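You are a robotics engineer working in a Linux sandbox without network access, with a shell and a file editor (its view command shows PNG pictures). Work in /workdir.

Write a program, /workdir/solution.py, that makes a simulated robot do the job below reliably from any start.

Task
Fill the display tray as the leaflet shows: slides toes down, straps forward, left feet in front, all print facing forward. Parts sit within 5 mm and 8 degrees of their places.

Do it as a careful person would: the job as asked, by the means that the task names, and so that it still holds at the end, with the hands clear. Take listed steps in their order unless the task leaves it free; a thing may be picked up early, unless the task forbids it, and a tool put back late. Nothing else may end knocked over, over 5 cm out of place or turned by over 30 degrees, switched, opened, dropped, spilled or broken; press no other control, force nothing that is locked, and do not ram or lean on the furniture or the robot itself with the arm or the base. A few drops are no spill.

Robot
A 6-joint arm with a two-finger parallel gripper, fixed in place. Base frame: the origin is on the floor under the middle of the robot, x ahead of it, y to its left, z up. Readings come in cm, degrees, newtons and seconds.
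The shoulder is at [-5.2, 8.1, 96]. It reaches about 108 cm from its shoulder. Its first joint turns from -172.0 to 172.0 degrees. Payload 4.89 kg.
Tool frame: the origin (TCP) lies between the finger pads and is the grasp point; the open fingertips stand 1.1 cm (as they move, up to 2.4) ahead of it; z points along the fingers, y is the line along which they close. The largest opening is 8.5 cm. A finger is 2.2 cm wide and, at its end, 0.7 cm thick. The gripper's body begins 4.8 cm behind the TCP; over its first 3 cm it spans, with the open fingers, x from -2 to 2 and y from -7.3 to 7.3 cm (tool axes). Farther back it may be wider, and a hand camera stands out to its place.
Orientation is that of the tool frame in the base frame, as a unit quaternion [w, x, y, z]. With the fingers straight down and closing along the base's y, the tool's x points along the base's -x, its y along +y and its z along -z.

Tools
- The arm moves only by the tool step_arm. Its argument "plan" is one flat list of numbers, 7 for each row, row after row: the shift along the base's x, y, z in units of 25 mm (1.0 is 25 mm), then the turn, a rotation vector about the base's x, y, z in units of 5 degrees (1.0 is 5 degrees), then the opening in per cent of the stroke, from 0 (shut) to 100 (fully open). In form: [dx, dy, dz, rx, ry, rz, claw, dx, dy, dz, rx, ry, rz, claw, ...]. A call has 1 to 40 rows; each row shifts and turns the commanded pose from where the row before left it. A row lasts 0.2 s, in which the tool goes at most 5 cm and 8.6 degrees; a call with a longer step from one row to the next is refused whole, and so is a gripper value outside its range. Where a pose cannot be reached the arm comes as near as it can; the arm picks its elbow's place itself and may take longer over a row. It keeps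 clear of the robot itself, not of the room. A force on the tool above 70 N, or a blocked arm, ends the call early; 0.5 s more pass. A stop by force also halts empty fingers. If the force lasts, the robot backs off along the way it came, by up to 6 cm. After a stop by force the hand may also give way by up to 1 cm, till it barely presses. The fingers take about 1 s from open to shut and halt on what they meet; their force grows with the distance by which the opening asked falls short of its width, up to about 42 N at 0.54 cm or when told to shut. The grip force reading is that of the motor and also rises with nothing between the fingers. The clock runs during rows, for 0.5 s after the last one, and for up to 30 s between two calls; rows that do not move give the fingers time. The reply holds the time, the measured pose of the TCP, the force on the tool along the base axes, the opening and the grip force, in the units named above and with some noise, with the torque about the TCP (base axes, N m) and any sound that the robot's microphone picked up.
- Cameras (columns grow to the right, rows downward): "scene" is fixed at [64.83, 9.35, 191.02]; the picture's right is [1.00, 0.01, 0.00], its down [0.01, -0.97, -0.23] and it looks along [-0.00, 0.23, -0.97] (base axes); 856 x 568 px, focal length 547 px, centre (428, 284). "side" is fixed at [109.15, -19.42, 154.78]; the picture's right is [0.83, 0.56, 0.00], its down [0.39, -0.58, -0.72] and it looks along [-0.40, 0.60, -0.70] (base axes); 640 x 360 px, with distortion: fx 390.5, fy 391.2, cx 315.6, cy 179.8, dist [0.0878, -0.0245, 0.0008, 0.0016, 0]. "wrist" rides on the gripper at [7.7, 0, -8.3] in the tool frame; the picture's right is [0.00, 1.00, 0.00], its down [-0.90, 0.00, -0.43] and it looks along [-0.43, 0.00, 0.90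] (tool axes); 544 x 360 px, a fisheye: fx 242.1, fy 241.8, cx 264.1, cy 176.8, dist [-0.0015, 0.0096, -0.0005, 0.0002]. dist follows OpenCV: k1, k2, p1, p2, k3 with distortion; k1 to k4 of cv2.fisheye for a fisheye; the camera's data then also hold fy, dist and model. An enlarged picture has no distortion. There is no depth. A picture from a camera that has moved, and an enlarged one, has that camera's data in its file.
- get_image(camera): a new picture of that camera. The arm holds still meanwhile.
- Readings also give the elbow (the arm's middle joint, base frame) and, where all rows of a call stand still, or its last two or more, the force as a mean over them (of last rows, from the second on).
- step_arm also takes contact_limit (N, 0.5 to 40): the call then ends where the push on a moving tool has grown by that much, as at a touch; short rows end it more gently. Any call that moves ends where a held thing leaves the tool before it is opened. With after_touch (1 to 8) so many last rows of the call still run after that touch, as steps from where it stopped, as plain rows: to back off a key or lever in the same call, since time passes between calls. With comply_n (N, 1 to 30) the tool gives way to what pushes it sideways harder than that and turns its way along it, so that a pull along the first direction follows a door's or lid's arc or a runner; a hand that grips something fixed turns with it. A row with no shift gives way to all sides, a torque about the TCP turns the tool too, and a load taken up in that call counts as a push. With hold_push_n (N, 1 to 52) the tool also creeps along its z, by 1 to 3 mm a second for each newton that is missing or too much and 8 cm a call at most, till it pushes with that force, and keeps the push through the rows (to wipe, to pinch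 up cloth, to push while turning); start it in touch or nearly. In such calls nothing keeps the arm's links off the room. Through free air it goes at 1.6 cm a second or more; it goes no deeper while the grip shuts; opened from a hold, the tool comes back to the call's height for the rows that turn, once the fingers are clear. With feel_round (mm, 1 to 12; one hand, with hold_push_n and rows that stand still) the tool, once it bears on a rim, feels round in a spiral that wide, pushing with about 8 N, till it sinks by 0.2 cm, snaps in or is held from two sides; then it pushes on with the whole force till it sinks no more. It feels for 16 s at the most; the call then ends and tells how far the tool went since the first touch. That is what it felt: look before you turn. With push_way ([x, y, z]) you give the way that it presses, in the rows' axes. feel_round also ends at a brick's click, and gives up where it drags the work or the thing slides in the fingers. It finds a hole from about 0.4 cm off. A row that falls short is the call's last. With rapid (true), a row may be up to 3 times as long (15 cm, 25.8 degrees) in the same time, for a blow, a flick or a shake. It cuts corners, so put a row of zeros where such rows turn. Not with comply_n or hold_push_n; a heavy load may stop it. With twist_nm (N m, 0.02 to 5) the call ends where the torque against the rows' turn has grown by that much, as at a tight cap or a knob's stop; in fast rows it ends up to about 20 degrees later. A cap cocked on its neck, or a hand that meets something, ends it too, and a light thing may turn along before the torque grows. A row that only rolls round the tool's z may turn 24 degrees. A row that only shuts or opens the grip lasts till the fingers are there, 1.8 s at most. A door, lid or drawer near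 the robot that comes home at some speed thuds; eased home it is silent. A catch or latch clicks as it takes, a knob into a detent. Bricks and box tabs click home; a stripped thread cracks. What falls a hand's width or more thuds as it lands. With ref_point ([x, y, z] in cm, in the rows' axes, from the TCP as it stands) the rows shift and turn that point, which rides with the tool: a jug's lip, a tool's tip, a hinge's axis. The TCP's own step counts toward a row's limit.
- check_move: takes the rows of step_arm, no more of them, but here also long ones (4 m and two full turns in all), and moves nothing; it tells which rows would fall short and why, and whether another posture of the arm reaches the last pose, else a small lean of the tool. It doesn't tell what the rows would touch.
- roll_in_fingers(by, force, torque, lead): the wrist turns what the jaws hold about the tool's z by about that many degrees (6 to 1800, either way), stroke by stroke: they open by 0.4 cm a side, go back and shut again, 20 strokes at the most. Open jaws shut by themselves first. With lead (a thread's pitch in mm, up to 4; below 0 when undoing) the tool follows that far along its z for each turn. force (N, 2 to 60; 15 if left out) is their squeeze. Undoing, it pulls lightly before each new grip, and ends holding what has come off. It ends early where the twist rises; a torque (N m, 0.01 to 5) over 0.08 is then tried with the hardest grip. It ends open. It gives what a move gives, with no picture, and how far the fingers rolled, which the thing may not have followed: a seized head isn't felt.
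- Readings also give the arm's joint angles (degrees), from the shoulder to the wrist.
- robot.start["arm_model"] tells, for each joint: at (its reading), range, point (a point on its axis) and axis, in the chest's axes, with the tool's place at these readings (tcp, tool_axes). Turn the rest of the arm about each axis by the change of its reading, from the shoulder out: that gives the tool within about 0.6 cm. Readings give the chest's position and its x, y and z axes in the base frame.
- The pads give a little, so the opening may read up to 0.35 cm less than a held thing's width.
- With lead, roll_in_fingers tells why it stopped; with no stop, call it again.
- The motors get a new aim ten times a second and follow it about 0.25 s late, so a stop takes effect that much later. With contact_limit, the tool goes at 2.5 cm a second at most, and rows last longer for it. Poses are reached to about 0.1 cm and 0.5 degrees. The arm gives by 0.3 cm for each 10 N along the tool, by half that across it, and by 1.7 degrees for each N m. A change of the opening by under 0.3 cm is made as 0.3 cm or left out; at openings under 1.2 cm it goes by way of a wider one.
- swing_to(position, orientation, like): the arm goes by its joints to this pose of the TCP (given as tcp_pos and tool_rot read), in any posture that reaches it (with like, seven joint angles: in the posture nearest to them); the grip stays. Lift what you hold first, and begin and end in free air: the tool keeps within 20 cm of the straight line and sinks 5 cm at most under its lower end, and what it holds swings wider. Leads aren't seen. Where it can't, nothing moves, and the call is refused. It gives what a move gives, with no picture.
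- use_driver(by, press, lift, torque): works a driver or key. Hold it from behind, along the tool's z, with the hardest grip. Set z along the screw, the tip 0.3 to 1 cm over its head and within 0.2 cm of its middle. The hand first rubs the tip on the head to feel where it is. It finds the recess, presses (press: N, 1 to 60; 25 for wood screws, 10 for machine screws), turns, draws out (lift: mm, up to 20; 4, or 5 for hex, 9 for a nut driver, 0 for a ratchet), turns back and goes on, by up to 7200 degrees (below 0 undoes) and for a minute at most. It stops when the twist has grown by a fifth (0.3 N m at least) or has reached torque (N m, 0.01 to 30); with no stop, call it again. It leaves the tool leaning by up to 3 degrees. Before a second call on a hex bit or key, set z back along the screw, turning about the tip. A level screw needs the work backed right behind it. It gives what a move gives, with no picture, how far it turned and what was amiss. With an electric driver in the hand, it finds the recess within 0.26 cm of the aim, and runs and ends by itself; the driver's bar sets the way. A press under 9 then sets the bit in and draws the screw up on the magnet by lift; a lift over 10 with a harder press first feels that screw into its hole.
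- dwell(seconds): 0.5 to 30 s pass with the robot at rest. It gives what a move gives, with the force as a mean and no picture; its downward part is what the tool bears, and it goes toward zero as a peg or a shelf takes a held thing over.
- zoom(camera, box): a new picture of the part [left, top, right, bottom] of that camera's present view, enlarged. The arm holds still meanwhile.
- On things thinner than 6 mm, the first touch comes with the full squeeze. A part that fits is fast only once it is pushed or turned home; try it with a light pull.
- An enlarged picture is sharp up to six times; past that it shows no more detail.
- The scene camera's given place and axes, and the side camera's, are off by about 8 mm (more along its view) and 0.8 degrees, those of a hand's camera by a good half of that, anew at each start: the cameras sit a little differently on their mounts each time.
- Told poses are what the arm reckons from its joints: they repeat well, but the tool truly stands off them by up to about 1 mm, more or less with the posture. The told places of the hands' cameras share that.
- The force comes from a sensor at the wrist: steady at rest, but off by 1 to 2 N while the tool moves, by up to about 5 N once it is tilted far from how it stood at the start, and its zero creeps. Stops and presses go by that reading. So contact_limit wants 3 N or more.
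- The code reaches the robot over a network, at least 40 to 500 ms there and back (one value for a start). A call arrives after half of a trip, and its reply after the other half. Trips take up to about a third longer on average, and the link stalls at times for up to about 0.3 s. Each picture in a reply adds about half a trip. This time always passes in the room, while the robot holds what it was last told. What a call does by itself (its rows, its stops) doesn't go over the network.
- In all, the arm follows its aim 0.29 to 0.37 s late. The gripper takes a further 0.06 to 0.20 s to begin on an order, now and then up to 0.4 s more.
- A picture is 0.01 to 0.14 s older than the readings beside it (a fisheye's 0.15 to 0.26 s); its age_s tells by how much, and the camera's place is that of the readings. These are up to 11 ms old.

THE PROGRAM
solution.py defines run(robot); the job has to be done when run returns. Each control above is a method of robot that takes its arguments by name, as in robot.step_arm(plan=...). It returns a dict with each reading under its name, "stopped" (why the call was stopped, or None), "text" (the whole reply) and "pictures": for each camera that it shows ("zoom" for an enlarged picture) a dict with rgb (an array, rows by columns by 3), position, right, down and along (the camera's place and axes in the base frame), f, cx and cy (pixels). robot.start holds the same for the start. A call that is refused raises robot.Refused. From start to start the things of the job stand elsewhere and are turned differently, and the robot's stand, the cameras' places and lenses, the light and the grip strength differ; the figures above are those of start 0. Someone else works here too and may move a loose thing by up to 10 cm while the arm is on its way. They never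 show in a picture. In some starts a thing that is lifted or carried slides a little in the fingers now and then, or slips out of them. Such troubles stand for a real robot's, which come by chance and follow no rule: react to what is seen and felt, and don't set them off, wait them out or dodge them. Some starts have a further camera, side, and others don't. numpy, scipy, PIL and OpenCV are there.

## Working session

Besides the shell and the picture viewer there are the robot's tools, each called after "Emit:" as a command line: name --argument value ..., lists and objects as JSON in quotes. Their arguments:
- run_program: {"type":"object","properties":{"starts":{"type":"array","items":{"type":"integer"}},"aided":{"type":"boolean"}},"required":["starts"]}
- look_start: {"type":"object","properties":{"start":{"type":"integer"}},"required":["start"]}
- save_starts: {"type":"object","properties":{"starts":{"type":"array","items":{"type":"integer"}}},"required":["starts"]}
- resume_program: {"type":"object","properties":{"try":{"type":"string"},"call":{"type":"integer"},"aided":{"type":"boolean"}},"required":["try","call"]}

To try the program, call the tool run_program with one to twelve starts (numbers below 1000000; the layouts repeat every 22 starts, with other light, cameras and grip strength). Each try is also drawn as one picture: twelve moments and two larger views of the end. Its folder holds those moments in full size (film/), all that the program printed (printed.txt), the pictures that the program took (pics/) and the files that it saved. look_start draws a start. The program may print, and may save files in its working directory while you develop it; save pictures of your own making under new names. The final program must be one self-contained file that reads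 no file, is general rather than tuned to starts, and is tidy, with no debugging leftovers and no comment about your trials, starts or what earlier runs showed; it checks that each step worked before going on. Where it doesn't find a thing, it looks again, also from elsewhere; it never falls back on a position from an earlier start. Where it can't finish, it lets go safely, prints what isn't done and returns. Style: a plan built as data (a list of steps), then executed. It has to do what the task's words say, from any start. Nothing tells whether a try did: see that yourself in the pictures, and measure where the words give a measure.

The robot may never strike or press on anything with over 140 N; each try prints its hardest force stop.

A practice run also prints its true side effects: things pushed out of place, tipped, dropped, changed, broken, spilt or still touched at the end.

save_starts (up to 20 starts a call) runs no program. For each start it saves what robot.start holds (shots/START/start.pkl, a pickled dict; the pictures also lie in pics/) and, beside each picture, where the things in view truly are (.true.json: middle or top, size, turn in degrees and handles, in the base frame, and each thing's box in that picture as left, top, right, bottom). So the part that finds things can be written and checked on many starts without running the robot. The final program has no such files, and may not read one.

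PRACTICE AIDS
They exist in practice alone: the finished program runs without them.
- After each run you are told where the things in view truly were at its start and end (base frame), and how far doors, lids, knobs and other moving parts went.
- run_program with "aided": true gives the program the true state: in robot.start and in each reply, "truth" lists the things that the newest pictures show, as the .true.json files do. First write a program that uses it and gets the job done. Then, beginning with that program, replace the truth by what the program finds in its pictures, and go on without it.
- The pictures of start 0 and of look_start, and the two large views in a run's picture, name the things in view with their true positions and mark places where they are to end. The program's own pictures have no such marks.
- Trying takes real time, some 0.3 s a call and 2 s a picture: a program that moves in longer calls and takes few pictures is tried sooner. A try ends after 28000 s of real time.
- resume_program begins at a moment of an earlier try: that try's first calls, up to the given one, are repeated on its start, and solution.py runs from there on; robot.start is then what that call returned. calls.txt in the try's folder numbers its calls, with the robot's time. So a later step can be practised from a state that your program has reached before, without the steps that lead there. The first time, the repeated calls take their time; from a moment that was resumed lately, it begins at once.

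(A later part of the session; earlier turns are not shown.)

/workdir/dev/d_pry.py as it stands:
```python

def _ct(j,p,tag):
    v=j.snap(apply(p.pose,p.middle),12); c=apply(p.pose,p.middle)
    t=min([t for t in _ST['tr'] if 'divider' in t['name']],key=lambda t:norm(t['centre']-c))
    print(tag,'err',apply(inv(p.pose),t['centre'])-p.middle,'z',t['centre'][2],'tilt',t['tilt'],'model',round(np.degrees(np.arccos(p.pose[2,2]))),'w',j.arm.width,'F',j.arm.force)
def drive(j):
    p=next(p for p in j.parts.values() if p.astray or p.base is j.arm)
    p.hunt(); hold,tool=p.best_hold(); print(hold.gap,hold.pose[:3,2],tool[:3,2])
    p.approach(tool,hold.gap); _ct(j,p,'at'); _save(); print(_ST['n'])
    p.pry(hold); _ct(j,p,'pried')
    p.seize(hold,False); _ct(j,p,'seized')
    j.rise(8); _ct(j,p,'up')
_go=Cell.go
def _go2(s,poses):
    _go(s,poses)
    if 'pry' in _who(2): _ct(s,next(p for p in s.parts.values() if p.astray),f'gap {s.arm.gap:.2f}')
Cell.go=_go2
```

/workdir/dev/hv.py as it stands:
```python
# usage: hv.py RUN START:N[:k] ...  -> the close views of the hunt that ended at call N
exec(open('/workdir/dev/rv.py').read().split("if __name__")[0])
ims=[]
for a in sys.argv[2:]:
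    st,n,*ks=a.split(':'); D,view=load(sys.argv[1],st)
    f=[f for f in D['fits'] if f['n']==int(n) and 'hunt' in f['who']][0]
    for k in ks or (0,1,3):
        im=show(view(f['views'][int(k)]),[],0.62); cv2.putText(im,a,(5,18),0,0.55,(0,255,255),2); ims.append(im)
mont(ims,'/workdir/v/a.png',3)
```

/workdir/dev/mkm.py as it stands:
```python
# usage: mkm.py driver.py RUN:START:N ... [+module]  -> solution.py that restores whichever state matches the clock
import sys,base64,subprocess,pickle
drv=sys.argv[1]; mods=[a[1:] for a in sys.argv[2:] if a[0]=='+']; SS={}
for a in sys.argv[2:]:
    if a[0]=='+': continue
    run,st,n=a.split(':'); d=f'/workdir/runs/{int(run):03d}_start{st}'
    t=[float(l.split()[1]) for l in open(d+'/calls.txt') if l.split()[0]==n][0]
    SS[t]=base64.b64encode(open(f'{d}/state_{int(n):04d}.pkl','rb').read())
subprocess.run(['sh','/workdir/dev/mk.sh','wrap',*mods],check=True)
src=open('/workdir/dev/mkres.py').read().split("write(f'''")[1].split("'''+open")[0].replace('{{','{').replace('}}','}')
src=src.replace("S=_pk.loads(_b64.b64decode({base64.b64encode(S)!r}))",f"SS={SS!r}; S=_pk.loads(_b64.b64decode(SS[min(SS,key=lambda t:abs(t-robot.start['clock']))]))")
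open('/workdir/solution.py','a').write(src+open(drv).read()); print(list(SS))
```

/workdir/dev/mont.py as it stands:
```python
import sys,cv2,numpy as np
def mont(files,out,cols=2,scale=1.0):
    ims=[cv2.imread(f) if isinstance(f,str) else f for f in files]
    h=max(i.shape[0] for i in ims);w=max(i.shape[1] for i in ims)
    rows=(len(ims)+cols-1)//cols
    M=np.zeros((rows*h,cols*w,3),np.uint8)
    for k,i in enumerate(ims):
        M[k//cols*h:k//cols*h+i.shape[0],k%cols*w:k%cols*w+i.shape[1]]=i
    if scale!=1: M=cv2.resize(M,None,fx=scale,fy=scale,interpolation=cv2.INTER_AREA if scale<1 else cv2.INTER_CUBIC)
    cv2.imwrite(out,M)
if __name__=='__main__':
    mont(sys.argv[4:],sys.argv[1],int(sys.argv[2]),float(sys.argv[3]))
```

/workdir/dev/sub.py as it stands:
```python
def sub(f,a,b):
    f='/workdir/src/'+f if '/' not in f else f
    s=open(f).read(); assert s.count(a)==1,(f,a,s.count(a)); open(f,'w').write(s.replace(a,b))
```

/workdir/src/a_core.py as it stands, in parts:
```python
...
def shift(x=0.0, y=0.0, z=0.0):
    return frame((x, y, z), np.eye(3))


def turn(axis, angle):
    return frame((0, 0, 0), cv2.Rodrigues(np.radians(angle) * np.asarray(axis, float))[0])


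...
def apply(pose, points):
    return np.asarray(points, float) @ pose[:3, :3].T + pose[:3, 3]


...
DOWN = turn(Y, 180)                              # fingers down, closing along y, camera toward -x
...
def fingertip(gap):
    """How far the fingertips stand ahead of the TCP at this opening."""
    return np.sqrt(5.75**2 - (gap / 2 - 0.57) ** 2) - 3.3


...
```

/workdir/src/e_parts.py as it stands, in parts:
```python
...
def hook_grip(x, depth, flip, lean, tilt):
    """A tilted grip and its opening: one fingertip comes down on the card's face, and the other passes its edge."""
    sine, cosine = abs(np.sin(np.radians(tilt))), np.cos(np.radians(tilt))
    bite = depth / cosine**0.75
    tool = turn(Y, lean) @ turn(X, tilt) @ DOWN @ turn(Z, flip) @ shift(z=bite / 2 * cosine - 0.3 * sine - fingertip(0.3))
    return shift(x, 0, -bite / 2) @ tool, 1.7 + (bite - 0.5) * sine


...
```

Emit:
resume_program --try "035_start123" --call 259 --aided true

```text
start 123: the program ran to its end; ended at 723 s after 40 calls; force stops 0; side effects: none; picture: runs/043_start123/film.png
truly, at the start (base frame, cm): display tray middle [56.4, 57.2, 79.6], turned -48.0 degrees; long divider middle [47.3, 48.5, 79.2], turned -32.0 degrees; short divider middle [74.7, 21.8, 79.2], turned 40.0 degrees; short divider middle [77.0, 19.2, 79.2], turned 40.0 degrees; short divider middle [79.2, 16.5, 79.2], turned 40.0 degrees; pink left-foot toddler slide middle [32.5, 60.5, 76.4], turned -49.0 degrees; pink right-foot toddler slide middle [85.6, 38.8, 76.4], turned 124.0 degrees; pink size clip middle [41.4, 41.8, 77.1], turned -50.0 degrees; green left-foot toddler slide middle [61.6, 33.2, 76.4], turned -56.0 degrees; green right-foot toddler slide middle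 [40.1, 77.0, 76.4], turned -45.0 degrees; green size clip middle [34.4, 50.3, 77.1], turned -50.0 degrees; orange left-foot toddler slide middle [33.7, 85.8, 76.4], turned 144.0 degrees; orange right-foot toddler slide middle [73.3, 46.2, 76.4], turned -41.0 degrees; orange size clip middle [44.9, 37.6, 77.1], turned -50.0 degrees; purple left-foot toddler slide middle [66.5, 24.9, 76.4], turned 137.0 degrees; purple right-foot toddler slide middle [26.7, 66.5, 76.4], turned -47.0 degrees
truly, at the end (base frame, cm): display tray middle [55.6, 56.5, 79.6], turned -48.0 degrees; long divider middle [55.4, 56.2, 79.1], turned -48.0 degrees; short divider middle [85.5, 28.1, 74.1], turned 107.0 degrees; short divider middle [77.0, 19.1, 79.2], turned 40.0 degrees; short divider middle [79.3, 16.4, 79.2], turned 40.0 degrees; pink left-foot toddler slide middle [32.5, 60.5, 76.4], turned -49.0 degrees; pink right-foot toddler slide middle [85.6, 38.8, 76.4], turned 124.0 degrees; pink size clip middle [41.3, 41.7, 77.1], turned -50.0 degrees; green left-foot toddler slide middle [61.6, 33.2, 76.4], turned -56.0 degrees; green right-foot toddler slide middle [40.1, 77.0, 76.4], turned -45.0 degrees; green size clip middle [34.3, 50.0, 77.1], turned -50.0 degrees; orange left-foot toddler slide middle [33.7, 85.8, 76.4], turned 144.0 degrees; orange right-foot toddler slide middle [72.4, 46.2, 76.4], turned -47.0 degrees; orange size clip middle [44.9, 37.5, 77.1], turned -50.0 degrees; purple left-foot toddler slide middle [66.5, 24.9, 76.4], turned 137.0 degrees; purple right-foot toddler slide middle [26.7, 66.5, 76.4], turned -47.0 degrees
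4.532093791106274 [-0.18  0.91 -0.38] [ 0.31 -0.19 -0.93]
at err [ 0.13  1.19 -0.48] z 74.1 tilt 90 model 82 w 4.59 F [-0.11 -0.16  0.98]
24
gap 2.32 err [ 0.07  1.07 -0.66] z 74.2 tilt 90 model 82 w 2.29 F [ 0.47 -0.1   0.83]
gap 1.96 err [ 0.08  1.17 -0.67] z 74.1 tilt 90 model 82 w 2.0 F [ 0.01 -0.24  0.55]
gap 1.68 err [ 0.03  1.58 -0.77] z 74.1 tilt 90 model 78 w 1.66 F [ 0.04 -0.56  0.74]
gap 1.45 err [-0.02  1.99 -0.9 ] z 74.1 tilt 90 model 74 w 1.41 F [ 0.17 -0.4   0.65]
gap 1.26 err [-0.09  2.38 -1.05] z 74.1 tilt 90 model 71 w 1.41 F [-0.04 -0.34  0.6 ]
gap 1.25 err [-0.17  2.76 -1.23] z 74.1 tilt 90 model 67 w 1.41 F [ 0.04 -0.64  0.75]
gap 1.25 err [-0.26  3.13 -1.43] z 74.1 tilt 90 model 63 w 1.41 F [-0.05 -0.11  0.63]
pried err [-0.37  3.48 -1.65] z 74.1 tilt 90 model 60 w 1.41 F [-0.05 -0.11  0.63]
])
    ~~~~~~~~~~~^^^^
  File "solution.py", line 234, in follow
    raise EmptyHand("it is not in the fingers")
<run_path>.EmptyHand: it is not in the fingers
```

```bash
cd /workdir && ls runs | tail -4 && grep -n "def pry" -A17 src/e_parts.py && python3 dev/hv.py 43 123:22 2>&1 | tail -2
```

```text
040_start123
041_start123
042_start125
043_start123
486:    def pry(self, hold):
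487-        """Raise the card's edge on one finger, about its far edge, while the other keeps bearing on its face."""
488-        arm, tool, pose = self.cell.arm, self.cell.arm.pose, self.pose
489-        up, along = -np.sign(hold.pose[1, 2]) * pose[:3, 1], tool[:3, 2]
490-        across, way = tool[:3, 1] * np.sign(up @ tool[:3, 1]), unit(along - up * (up @ along))
491-        points = apply(pose, self.points(0.4))
492-        far = points[np.argmax(points @ way)]
493-        lip = min(points[abs((points - at(tool)) @ tool[:3, 0]) < 1.1], key=lambda point: point @ across)
494-        bite, tilt = fingertip(hold.gap) - (lip - at(tool)) @ along, np.degrees(np.arcsin(-up @ along))
495-        for angle in range(0, int(tilt) - 36, 4):
496-            step, slope = about(far, turn(np.cross(up, way), angle)), np.radians(tilt - angle)
497-            arm.gap = max(1.25, (bite * np.sin(slope) + PUSH) / np.cos(slope))
498-            place = apply(step, lip) + (bite - fingertip(arm.gap)) * along + arm.gap / 2 * across
499-            self.cell.go([frame(place, tool[:3, :3])])
500-            self.locate(step @ pose, astray=True)
501-
502-    def pick_up(self, hold):
503-        """Push a jammed card plumb before lifting it. If something else comes up with a card, put both back."""
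      ~~~~~~~~~~~~~~~~~~~~~~~~~~~~~~~~~~~~~~~~~~~~~~~~~~~~~~~~~~~~~~~^^^
IndexError: list index out of range
```

View /workdir/v/a.png

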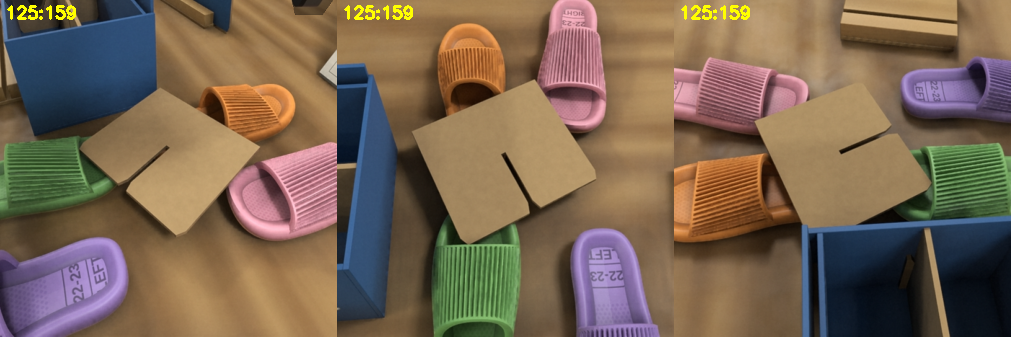

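```bash
cd /workdir && grep -E "hunt r|hunt d|\]   hunt|best_hold|load|STOP" runs/043_start123/log.txt | grep -v "fit " | cut -c1-170; python3 dev/rv.py 43 123 4 0.7 0 5p 6p 7p 8p 9p 10p 12p 14p
```

```text
[20 687s]   hunt drive<_run at [40.7  2.8  1.4] tilt 82 true 82 err [ 0.1   0.05 -0.02]
[20 687s]   best_hold drive<_run cost 1.04 gap 4.5 tip [ 1.1  0.4 -2. ] way [-0.18  0.91 -0.38] world [ 0.31 -0.19 -0.93] room 1.2
[22 705s]   load approach<drive -0.78 w 4.59
```

View /workdir/v/a.png

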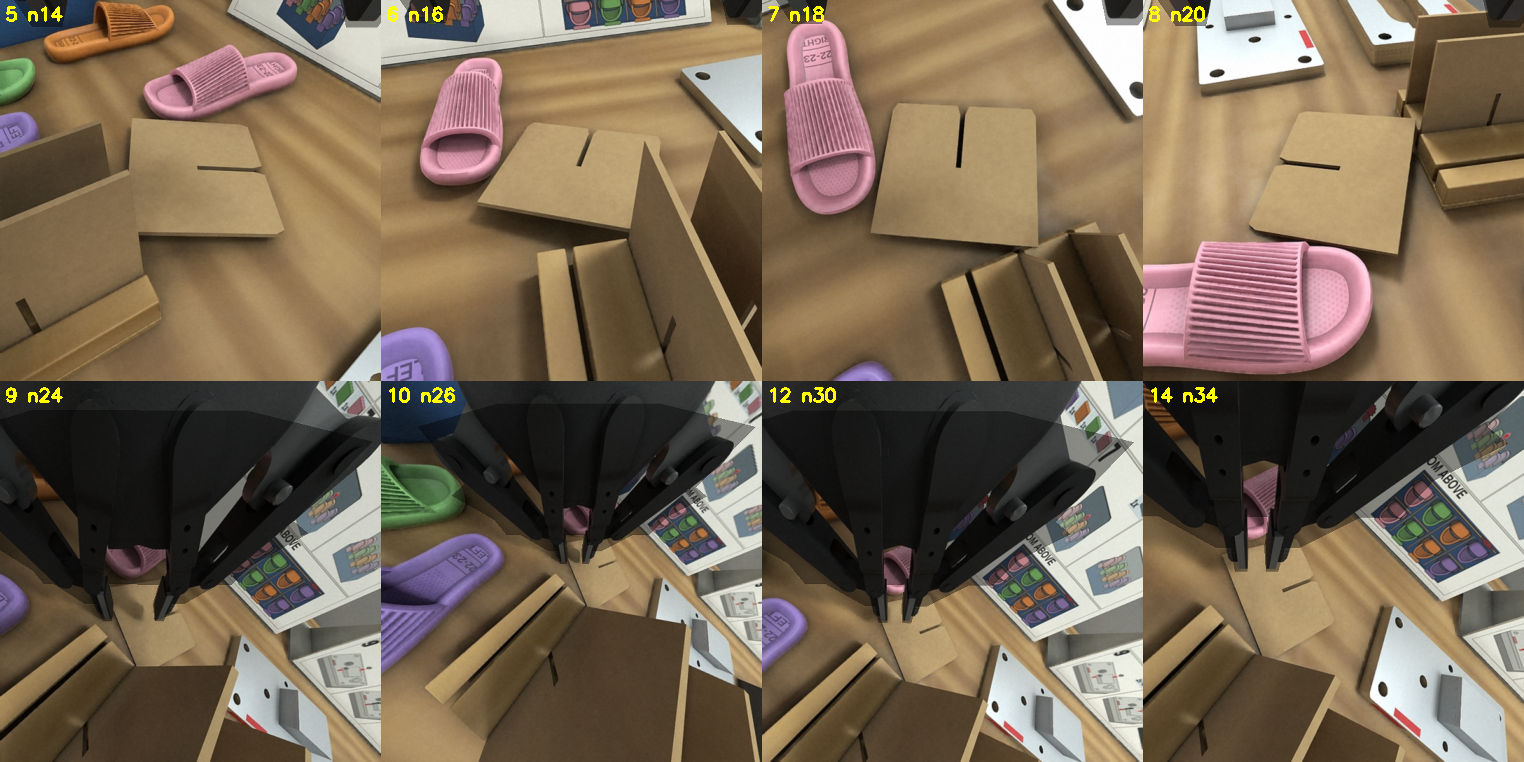

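```bash
cd /workdir && python3 - <<'P'
exec(open('/workdir/dev/sub.py').read())
sub('e_parts.py','''    bite = depth / cosine**0.75
    tool = turn(Y, lean) @ turn(X, tilt) @ DOWN @ turn(Z, flip) @ shift(z=bite / 2 * cosine - 0.3 * sine - fingertip(0.3))
    return shift(x, 0, -bite / 2) @ tool, 1.7 + (bite - 0.5) * sine
''','''    bite, extra = depth / cosine**0.75, max(0, abs(tilt) - 35) / 22
    gap = 1.7 + (bite - 0.5) * sine + extra
    tip = shift(0, -np.sign(tilt) * extra / 2, 0.3 * sine - bite / 2 * cosine)
    return shift(x, 0, -bite / 2) @ turn(Y, lean) @ turn(X, tilt) @ tip @ DOWN @ turn(Z, flip) @ shift(z=-fingertip(gap)), gap
''')
P
cat > /tmp/t.py <<'P'
exec(open('/workdir/dev/lib.py').read())
for tilt in (0,18,35,50,65,-65):
    p,g=hook_grip(0,1.9,0,0,tilt); print(tilt,round(g,2),[apply(p,(0,s*g/2,fingertip(g)))[1:].round(2) for s in (-1,1)])
P
python3 /tmp/t.py; python3 dev/mkm.py dev/d_pry.py 36:125:141 35:125:121 35:129:188 35:123:259
```

```text
0 1.7 [array([-0.85, -1.9 ]), array([ 0.85, -1.9 ])]
18 2.16 [array([-0.76, -2.12]), array([ 1.29, -1.46])]
35 2.68 [array([-0.68, -2.47]), array([ 1.52, -0.93])]
50 4.03 [array([-1.04, -3.53]), array([ 1.55, -0.44])]
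65 5.9 [array([-1.09, -5.31]), array([1.41, 0.03])]
-65 5.9 [array([-1.41,  0.03]), array([ 1.09, -5.31])]
[307.1, 305.4, 461.4, 639.9]
```

Emit:
resume_program --try "035_start129" --call 188 --aided true

```text
start 129: the program ran to its end; ended at 543 s after 25 calls; force stops 0; side effects: show cross0 is still touched; picture: runs/044_start129/film.png
truly, at the start (base frame, cm): display tray middle [52.0, 60.1, 79.6], turned -46.0 degrees; long divider middle [45.0, 49.6, 79.2], turned -35.0 degrees; short divider middle [75.0, 26.4, 79.2], turned 36.0 degrees; short divider middle [77.1, 23.5, 79.2], turned 36.0 degrees; short divider middle [79.1, 20.7, 79.2], turned 36.0 degrees; pink left-foot toddler slide middle [31.3, 68.1, 76.4], turned -43.0 degrees; pink right-foot toddler slide middle [77.1, 41.7, 76.4], turned 131.0 degrees; pink size clip middle [37.8, 44.3, 77.1], turned -42.0 degrees; green left-foot toddler slide middle [58.0, 35.3, 76.4], turned -49.0 degrees; green right-foot toddler slide middle [44.9, 86.3, 76.4], turned -54.0 degrees; green size clip middle [29.6, 51.6, 77.1], turned -42.0 degrees; orange left-foot toddler slide middle [16.3, 80.0, 76.4], turned 119.0 degrees; orange right-foot toddler slide middle [69.6, 48.0, 76.4], turned -56.0 degrees; orange size clip middle [41.9, 40.6, 77.1], turned -42.0 degrees; purple left-foot toddler slide middle [64.3, 29.0, 76.4], turned 139.0 degrees; purple right-foot toddler slide middle [22.0, 70.5, 76.4], turned -47.0 degrees
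truly, at the end (base frame, cm): display tray middle [52.0, 60.1, 79.6], turned -46.0 degrees; long divider middle [51.7, 59.9, 79.1], turned -46.0 degrees; short divider middle [70.9, 14.8, 75.4], turned 136.0 degrees; short divider middle [77.1, 23.6, 79.2], turned 37.0 degrees; short divider middle [79.6, 21.5, 79.2], turned 37.0 degrees; pink left-foot toddler slide middle [31.3, 68.1, 76.4], turned -43.0 degrees; pink right-foot toddler slide middle [77.1, 41.7, 76.4], turned 131.0 degrees; pink size clip middle [37.8, 44.3, 77.1], turned -42.0 degrees; green left-foot toddler slide middle [58.0, 35.3, 76.4], turned -49.0 degrees; green right-foot toddler slide middle [44.9, 86.3, 76.4], turned -54.0 degrees; green size clip middle [29.6, 51.6, 77.1], turned -42.0 degrees; orange left-foot toddler slide middle [16.3, 80.0, 76.4], turned 119.0 degrees; orange right-foot toddler slide middle [70.3, 47.3, 76.4], turned -50.0 degrees; orange size clip middle [41.9, 40.6, 77.1], turned -42.0 degrees; purple left-foot toddler slide middle [64.3, 29.0, 76.4], turned 139.0 degrees; purple right-foot toddler slide middle [22.0, 70.5, 76.4], turned -47.0 degrees
5.895730154742638 [-0.38 -0.91 -0.18] [ 0.32 -0.2  -0.93]
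at err [-0.08 -0.05 -0.17] z 75.3 tilt 75 model 75 w 5.93 F [ 2.28 -0.66 -0.1 ]
24
lf.arm.stopped})")
<run_path>.Trouble: the arm did not get through (stopped in row 3: the held thing left the tool; the commanded pose is now the measured one)
```

Emit:
resume_program --try "036_start125" --call 141 --aided true

```text
start 125: the program ran to its end; ended at 404 s after 40 calls; force stops 0; side effects: none; picture: runs/045_start125/film.png
truly, at the start (base frame, cm): display tray middle [65.1, 62.0, 79.6], turned -44.0 degrees; long divider middle [55.0, 56.2, 79.2], turned -39.0 degrees; short divider middle [84.1, 30.5, 79.2], turned 33.0 degrees; short divider middle [86.0, 27.6, 79.2], turned 33.0 degrees; short divider middle [87.9, 24.7, 79.2], turned 33.0 degrees; pink left-foot toddler slide middle [40.0, 67.5, 76.4], turned -42.0 degrees; pink right-foot toddler slide middle [89.9, 47.6, 76.4], turned 125.0 degrees; pink size clip middle [48.3, 47.9, 77.1], turned -45.0 degrees; green left-foot toddler slide middle [69.2, 39.8, 76.4], turned -48.0 degrees; green right-foot toddler slide middle [45.7, 85.9, 76.4], turned -36.0 degrees; green size clip middle [40.5, 55.6, 77.1], turned -45.0 degrees; orange left-foot toddler slide middle [28.5, 83.4, 76.4], turned 149.0 degrees; orange right-foot toddler slide middle [81.3, 51.6, 76.4], turned -43.0 degrees; orange size clip middle [52.3, 44.1, 77.1], turned -45.0 degrees; purple left-foot toddler slide middle [73.4, 31.9, 76.4], turned 134.0 degrees; purple right-foot toddler slide middle [33.0, 71.9, 76.4], turned -45.0 degrees
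truly, at the end (base frame, cm): display tray middle [59.9, 58.4, 79.6], turned -44.0 degrees; long divider middle [59.7, 58.1, 79.1], turned -44.0 degrees; short divider middle [54.9, 62.9, 79.1], turned 46.0 degrees; short divider middle [77.7, 45.5, 76.3], turned -22.0 degrees; short divider middle [87.9, 24.7, 79.2], turned 34.0 degrees; pink left-foot toddler slide middle [40.0, 67.5, 76.4], turned -42.0 degrees; pink right-foot toddler slide middle [89.9, 47.6, 76.4], turned 125.0 degrees; pink size clip middle [48.3, 47.9, 77.1], turned -45.0 degrees; green left-foot toddler slide middle [69.1, 39.8, 76.4], turned -46.0 degrees; green right-foot toddler slide middle [45.7, 85.9, 76.4], turned -36.0 degrees; green size clip middle [40.5, 55.6, 77.1], turned -45.0 degrees; orange left-foot toddler slide middle [28.5, 83.4, 76.4], turned 149.0 degrees; orange right-foot toddler slide middle [81.3, 51.6, 76.4], turned -43.0 degrees; orange size clip middle [52.3, 44.1, 77.1], turned -45.0 degrees; purple left-foot toddler slide middle [73.4, 31.9, 76.4], turned 134.0 degrees; purple right-foot toddler slide middle [33.0, 71.9, 76.4], turned -45.0 degrees
5.895730154742638 [ 0.38 -0.91  0.18] [-0.31  0.34 -0.89]
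at err [ 0.28 -0.26  0.11] z 76.6 tilt 80 model 88 w 5.89 F [-0.51  0.83 -1.37]
24
gap 2.81 err [ 0.39 -0.55 -0.16] z 76.3 tilt 84 model 88 w 2.81 F [-0.93  1.06 -1.2 ]
gap 2.37 err [ 0.39 -0.55 -0.16] z 76.3 tilt 84 model 88 w 2.41 F [-0.64  0.54 -1.98]
gap 2.03 err [ 0.45 -1.01 -0.13] z 76.3 tilt 84 model 89 w 2.0 F [-0.55  0.39 -1.49]
gap 1.75 err [ 0.54 -1.47 -0.08] z 76.3 tilt 84 model 91 w 1.68 F [-0.85  1.24 -1.88]
gap 1.52 err [ 0.66 -1.91 -0.03] z 76.3 tilt 84 model 93 w 1.68 F [-1.14  0.47 -1.87]
gap 1.33 err [ 0.81 -2.35  0.04] z 76.3 tilt 84 model 95 w 1.28 F [-0.92  0.74 -1.73]
gap 1.25 err [ 0.98 -2.77  0.12] z 76.3 tilt 84 model 96 w 1.28 F [-0.34  1.29 -1.87]
pried err [ 1.18 -3.18  0.22] z 76.3 tilt 84 model 98 w 1.28 F [-0.34  1.29 -1.87]
])
    ~~~~~~~~~~~^^^^
  File "solution.py", line 234, in follow
    raise EmptyHand("it is not in the fingers")
<run_path>.EmptyHand: it is not in the fingers
```

```bash
cd /workdir && wc -l src/*.py && cat dev/mk.sh && cat src/a_core.py
```

```text
   254 src/a_core.py
   362 src/b_vision.py
   243 src/c_things.py
   143 src/d_cell.py
   826 src/e_parts.py
   161 src/f_slides.py
   185 src/g_job.py
  2174 total
cd /workdir; cat src/[a-z]_*.py > solution.py; [ -n "$1" ] && sed -i 's/except Exception as error/except Trouble as error/' solution.py; for f in "$@"; do cat dev/$f.py >> solution.py; done; python3 -c "import ast;ast.parse(open('solution.py').read())"
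"""Fill the display tray as the leaflet shows.

The job is the list PLAN at the end of this file. Each step finds its part with the cameras, takes
it, puts it in its place and looks whether it sits there.
Lengths are in cm, angles in degrees, and poses are 4 x 4 matrices in the base frame.
"""
from contextlib import suppress
from dataclasses import dataclass, field, replace
from functools import cache, cached_property
from itertools import product

import cv2
import numpy as np
from numpy.linalg import inv, norm
from scipy.ndimage import map_coordinates
from scipy.spatial.transform import Rotation


class Trouble(Exception):
    """Something did not go as planned."""


class EmptyHand(Trouble):
    """The fingers were told to shut, and hold nothing."""


# ---------------------------------------------------------------------------------------- poses

X, Y, Z = np.eye(3)


def unit(v):
    return v / np.maximum(norm(v, axis=-1, keepdims=True), 1e-9)


def frame(origin, axes):
    pose = np.eye(4)
    pose[:3, :3], pose[:3, 3] = axes, origin
    return pose


def shift(x=0.0, y=0.0, z=0.0):
    return frame((x, y, z), np.eye(3))


def turn(axis, angle):
    return frame((0, 0, 0), cv2.Rodrigues(np.radians(angle) * np.asarray(axis, float))[0])


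def nudge(six):
    """The pose given by a shift and a rotation vector."""
    return shift(*six[:3]) @ turn(six[3:6], 1)


def rotation_vector(pose):
    return Rotation.from_matrix(pose[:3, :3]).as_rotvec(degrees=True)


def apply(pose, points):
    return np.asarray(points, float) @ pose[:3, :3].T + pose[:3, 3]


def about(point, pose):
    """The same change of pose, made about a point."""
    return shift(*point) @ pose @ inv(shift(*point))


def at(pose):
    return pose[:3, 3]


def bearing(v):
    return np.degrees(np.arctan2(v[1], v[0]))


def heading(angle):
    return turn(Z, angle)[:3, 0]


def corners(low, high):
    return np.array(list(product(*zip(low, high))), float)


def span(low, high, step):
    return np.linspace(low, high, int(np.ceil((high - low) / step - 1e-6)) + 1)


def grid(*ranges):
    return np.stack(np.meshgrid(*ranges, indexing="ij"), -1).reshape(-1, len(ranges)).astype(float)


# ------------------------------------------------------------------------------------------ arm

SHOULDER = np.array([6.0, 0.0, 96.0])            # where the first two axes cross
UPPER_ARM, FOREARM, SIDE_STEP, WRIST, HAND = 42.5, 39.2, 13.4, 10.0, 24.21
JOINT_RANGE = np.array([(-168, 168), (-9, 110), (0, 161), (-63, 270), (20, 160), (-173, 173)])
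LINK_RADII = (7.3, 7.3, 5.5, 5.5, 5.5, 5.0)      # round the points along the arm, from the elbow on
STROKE = 8.51
DOWN = turn(Y, 180)                              # fingers down, closing along y, camera toward -x
CAMERA = np.array([7.7, 0.0, -8.26])             # in the tool frame
CAMERA_TILT = 25.5


def solve_arm(tool):
    """Joint angles for a tool pose, the reach to spare, and the points along the arm."""
    along = tool[:3, 2]
    wrist = at(tool) - HAND * along - SHOULDER
    q1 = bearing(wrist) - np.degrees(np.arcsin(min(1, SIDE_STEP / norm(wrist[:2]))))
    out, side = heading(q1), heading(q1 + 90)
    link = unit(np.cross(along, side))
    knuckle = wrist - WRIST * link
    ahead, up = knuckle @ out, knuckle[2]
    stretch = np.hypot(ahead, up)
    q3 = np.arccos(np.clip((stretch**2 - UPPER_ARM**2 - FOREARM**2) / (2 * UPPER_ARM * FOREARM), -1, 1))
    q2 = np.arctan2(ahead, up) - np.arctan2(FOREARM * np.sin(q3), UPPER_ARM + FOREARM * np.cos(q3))
    q4 = q2 + q3 - np.arctan2(-link[2], link @ out)
    q5 = np.arccos(along @ side)
    q6 = np.arctan2(np.cross(tool[:3, 0], link) @ along, -link @ tool[:3, 0])
    elbow = UPPER_ARM * (np.sin(q2) * out + np.cos(q2) * Z)
    chain = [elbow, knuckle - (SIDE_STEP - 0.7) * side, knuckle + side, knuckle, wrist, wrist + 10 * along]
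    return np.r_[q1, np.degrees([q2, q3, q4, q5, q6])], UPPER_ARM + FOREARM - stretch, SHOULDER + chain


def tool_axes(q):
    return (turn(Z, q[0]) @ turn(Y, q[1] + q[2] - q[3]) @ turn(X, 90 - q[4]) @ DOWN @ turn(Z, q[5]))[:3, :3]


def reachable(tool, spare=0.5):
    q, left, _ = solve_arm(tool)
    return left >= spare and bool(np.all((q >= JOINT_RANGE[:, 0]) & (q <= JOINT_RANGE[:, 1])))


def outward(point):
    return unit((point - SHOULDER) * (1, 1, 0))


def drawn_in(tool, spare=1.0):
    """The pose, moved toward the robot as far as the reach asks, or away from it as far as the elbow asks."""
    for _ in range(12):
        q, left, _ = solve_arm(tool)
        if left >= spare and q[1] >= JOINT_RANGE[1, 0]:
            break
        tool = shift(*outward(at(tool)) * (left - spare - 0.05 if left < spare else 2)) @ tool
    return tool


def fingertip(gap):
    """How far the fingertips stand ahead of the TCP at this opening."""
    return np.sqrt(5.75**2 - (gap / 2 - 0.57) ** 2) - 3.3


def fingertips(gap):
    return corners((-1.1, -gap / 2 - 0.7, fingertip(gap)), (1.1, gap / 2 + 0.7, fingertip(gap)))


def hand_balls(gap):
    """Balls (x, y, z, radius) in the tool frame that cover the gripper and its camera."""
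    tip, pad = fingertip(gap), gap / 2
    finger = [(x, pad + 0.35, tip - 0.35, 0.35) for x in (-0.8, 0, 0.8)]
    finger += [(x, pad + 0.6, tip - back, 0.65) for x in (-0.5, 0.5) for back in (1.5, 2.8)]
    finger += [(0, pad + 1.2, tip - 4.2, 1.3), (0, pad + 1.8, tip - 5.6, 1.5)]
    finger += [(x, y, -6.6, 1.6) for x in (-0.5, 0.5) for y in (1.2, 3.3, 4.7 + gap / 9)]
    body = [(0, 0, -9.5, 4.0), (0, 0, -13, 4.2), (4.5, 0, -11.5, 2.2), (8.3, 0, -9.7, 2.7)]
    return np.vstack([finger, np.array(finger) * (1, -1, 1, 1), body])


def distance_to(points, boxes):
    """Each point's distance from the nearest of the boxes (pose, low, high); below 0 inside one."""
    poses, low, high = (np.array(column) for column in zip(*boxes))
    local = (points - poses[:, None, :3, 3]) @ poses[:, :3, :3]
    excess = np.maximum(low[:, None] - local, local - high[:, None])
    return np.min(norm(np.maximum(excess, 0), axis=2) + np.minimum(excess.max(2), 0), axis=0)


def clearance(tool, balls, boxes):
    """The least distance to the boxes from the arm and from balls that ride on the tool."""
    chain = solve_arm(tool)[2]
    links = np.linspace(chain[:-1], chain[1:], 6).reshape(-1, 3)
    radii = np.r_[balls[:, 3], np.linspace(LINK_RADII[:-1], LINK_RADII[1:], 6).ravel()]
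    return np.min(distance_to(np.vstack([apply(tool, balls[:, :3]), links]), boxes) - radii)


def straight(start, goal, step=4.0, angle=6.0):
    """Poses along the straight line, the goal included."""
    rotation = rotation_vector(goal @ inv(start))
    count = int(max(1, np.ceil(norm(at(goal) - at(start)) / step), np.ceil(norm(rotation) / angle)))
    return [frame(at(start) + t * (at(goal) - at(start)), (turn(rotation, t) @ start)[:3, :3])
            for t in np.arange(1, count + 1) / count]


def sweep_round(start, goal):
    """Poses along an arc round the robot, on which the wrist's joints turn evenly."""
    def polar(tool):
        offset = at(tool) - SHOULDER
        return np.r_[bearing(offset), norm(offset[:2]), offset[2], solve_arm(tool)[0]]

    a, b = polar(start), polar(goal)
    change = abs(b - a)
    turning = change[3] + abs((b - a)[4:7] @ (1, 1, -1)) + change[7] + change[8]
    count = int(max(1, change[0] / 3, norm(change[1:3]) / 3.5, turning / 8) + 1)
    stations = np.linspace(a, b, count + 1)[1:-1]
    return [drawn_in(frame(SHOULDER + s[1] * heading(s[0]) + s[2] * Z, tool_axes(s[3:]))) for s in stations] + [goal]


class Arm:
    """Moves the tool and keeps the newest readings."""

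    def __init__(self, robot):
        self.robot = robot
        self._read(robot.start)
        self.gap = min(self.width, STROKE)

    def _read(self, reply):
        w, x, y, z = reply["tool_rot"]
        self.pose = frame(reply["tcp_pos"], Rotation.from_quat([x, y, z, w]).as_matrix())
        self.width = reply["width"]
        self.force = np.array(reply.get("mean force", reply["wrist_force"]), float)
        self.stopped = reply["stopped"]

    def follow(self, poses, touch=None):
        """Go through the poses and come to rest. Returns False if a touch or a stop ended the move early."""
        rows, last = [], self.pose
        for pose in poses:
            for part in straight(last, pose, 4.8, 8.4):
                rows.append((np.r_[(at(part) - at(last)) / 2.5, rotation_vector(part @ inv(last)) / 5], part))
                last = part
        rows += [(np.zeros(6), last)] * 2
        options = {"contact_limit": float(touch)} if touch else {}
        for first in range(0, len(rows), 40):
            batch = rows[first:first + 40]
            plan = [float(value) for row, _ in batch for value in (*row, 100 * self.gap / STROKE)]
            self._read(self.robot.step_arm(plan=plan, **options))
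            if self.gap == 0 and self.width < 0.15:
                raise EmptyHand("it is not in the fingers")
            if self.stopped or norm(at(self.pose) - at(batch[-1][1])) > 0.7:
                return False
        return True

    def settle(self, goal):
        """Go to a pose close by, and take out the error that the readings show."""
        for _ in range(4):
            if norm(at(self.pose) - at(goal)) < 0.04 and norm(rotation_vector(goal @ inv(self.pose))) < 0.25:
                break
            self.follow(straight(self.pose, goal, 1.5))

    def grip(self, gap):
        self.gap = float(np.clip(gap, 0, STROKE))
        self.follow([])
        return self.width

    def load(self):
        """The downward force on the tool, read at rest."""
        self.follow([])
        return -self.force[2]
```

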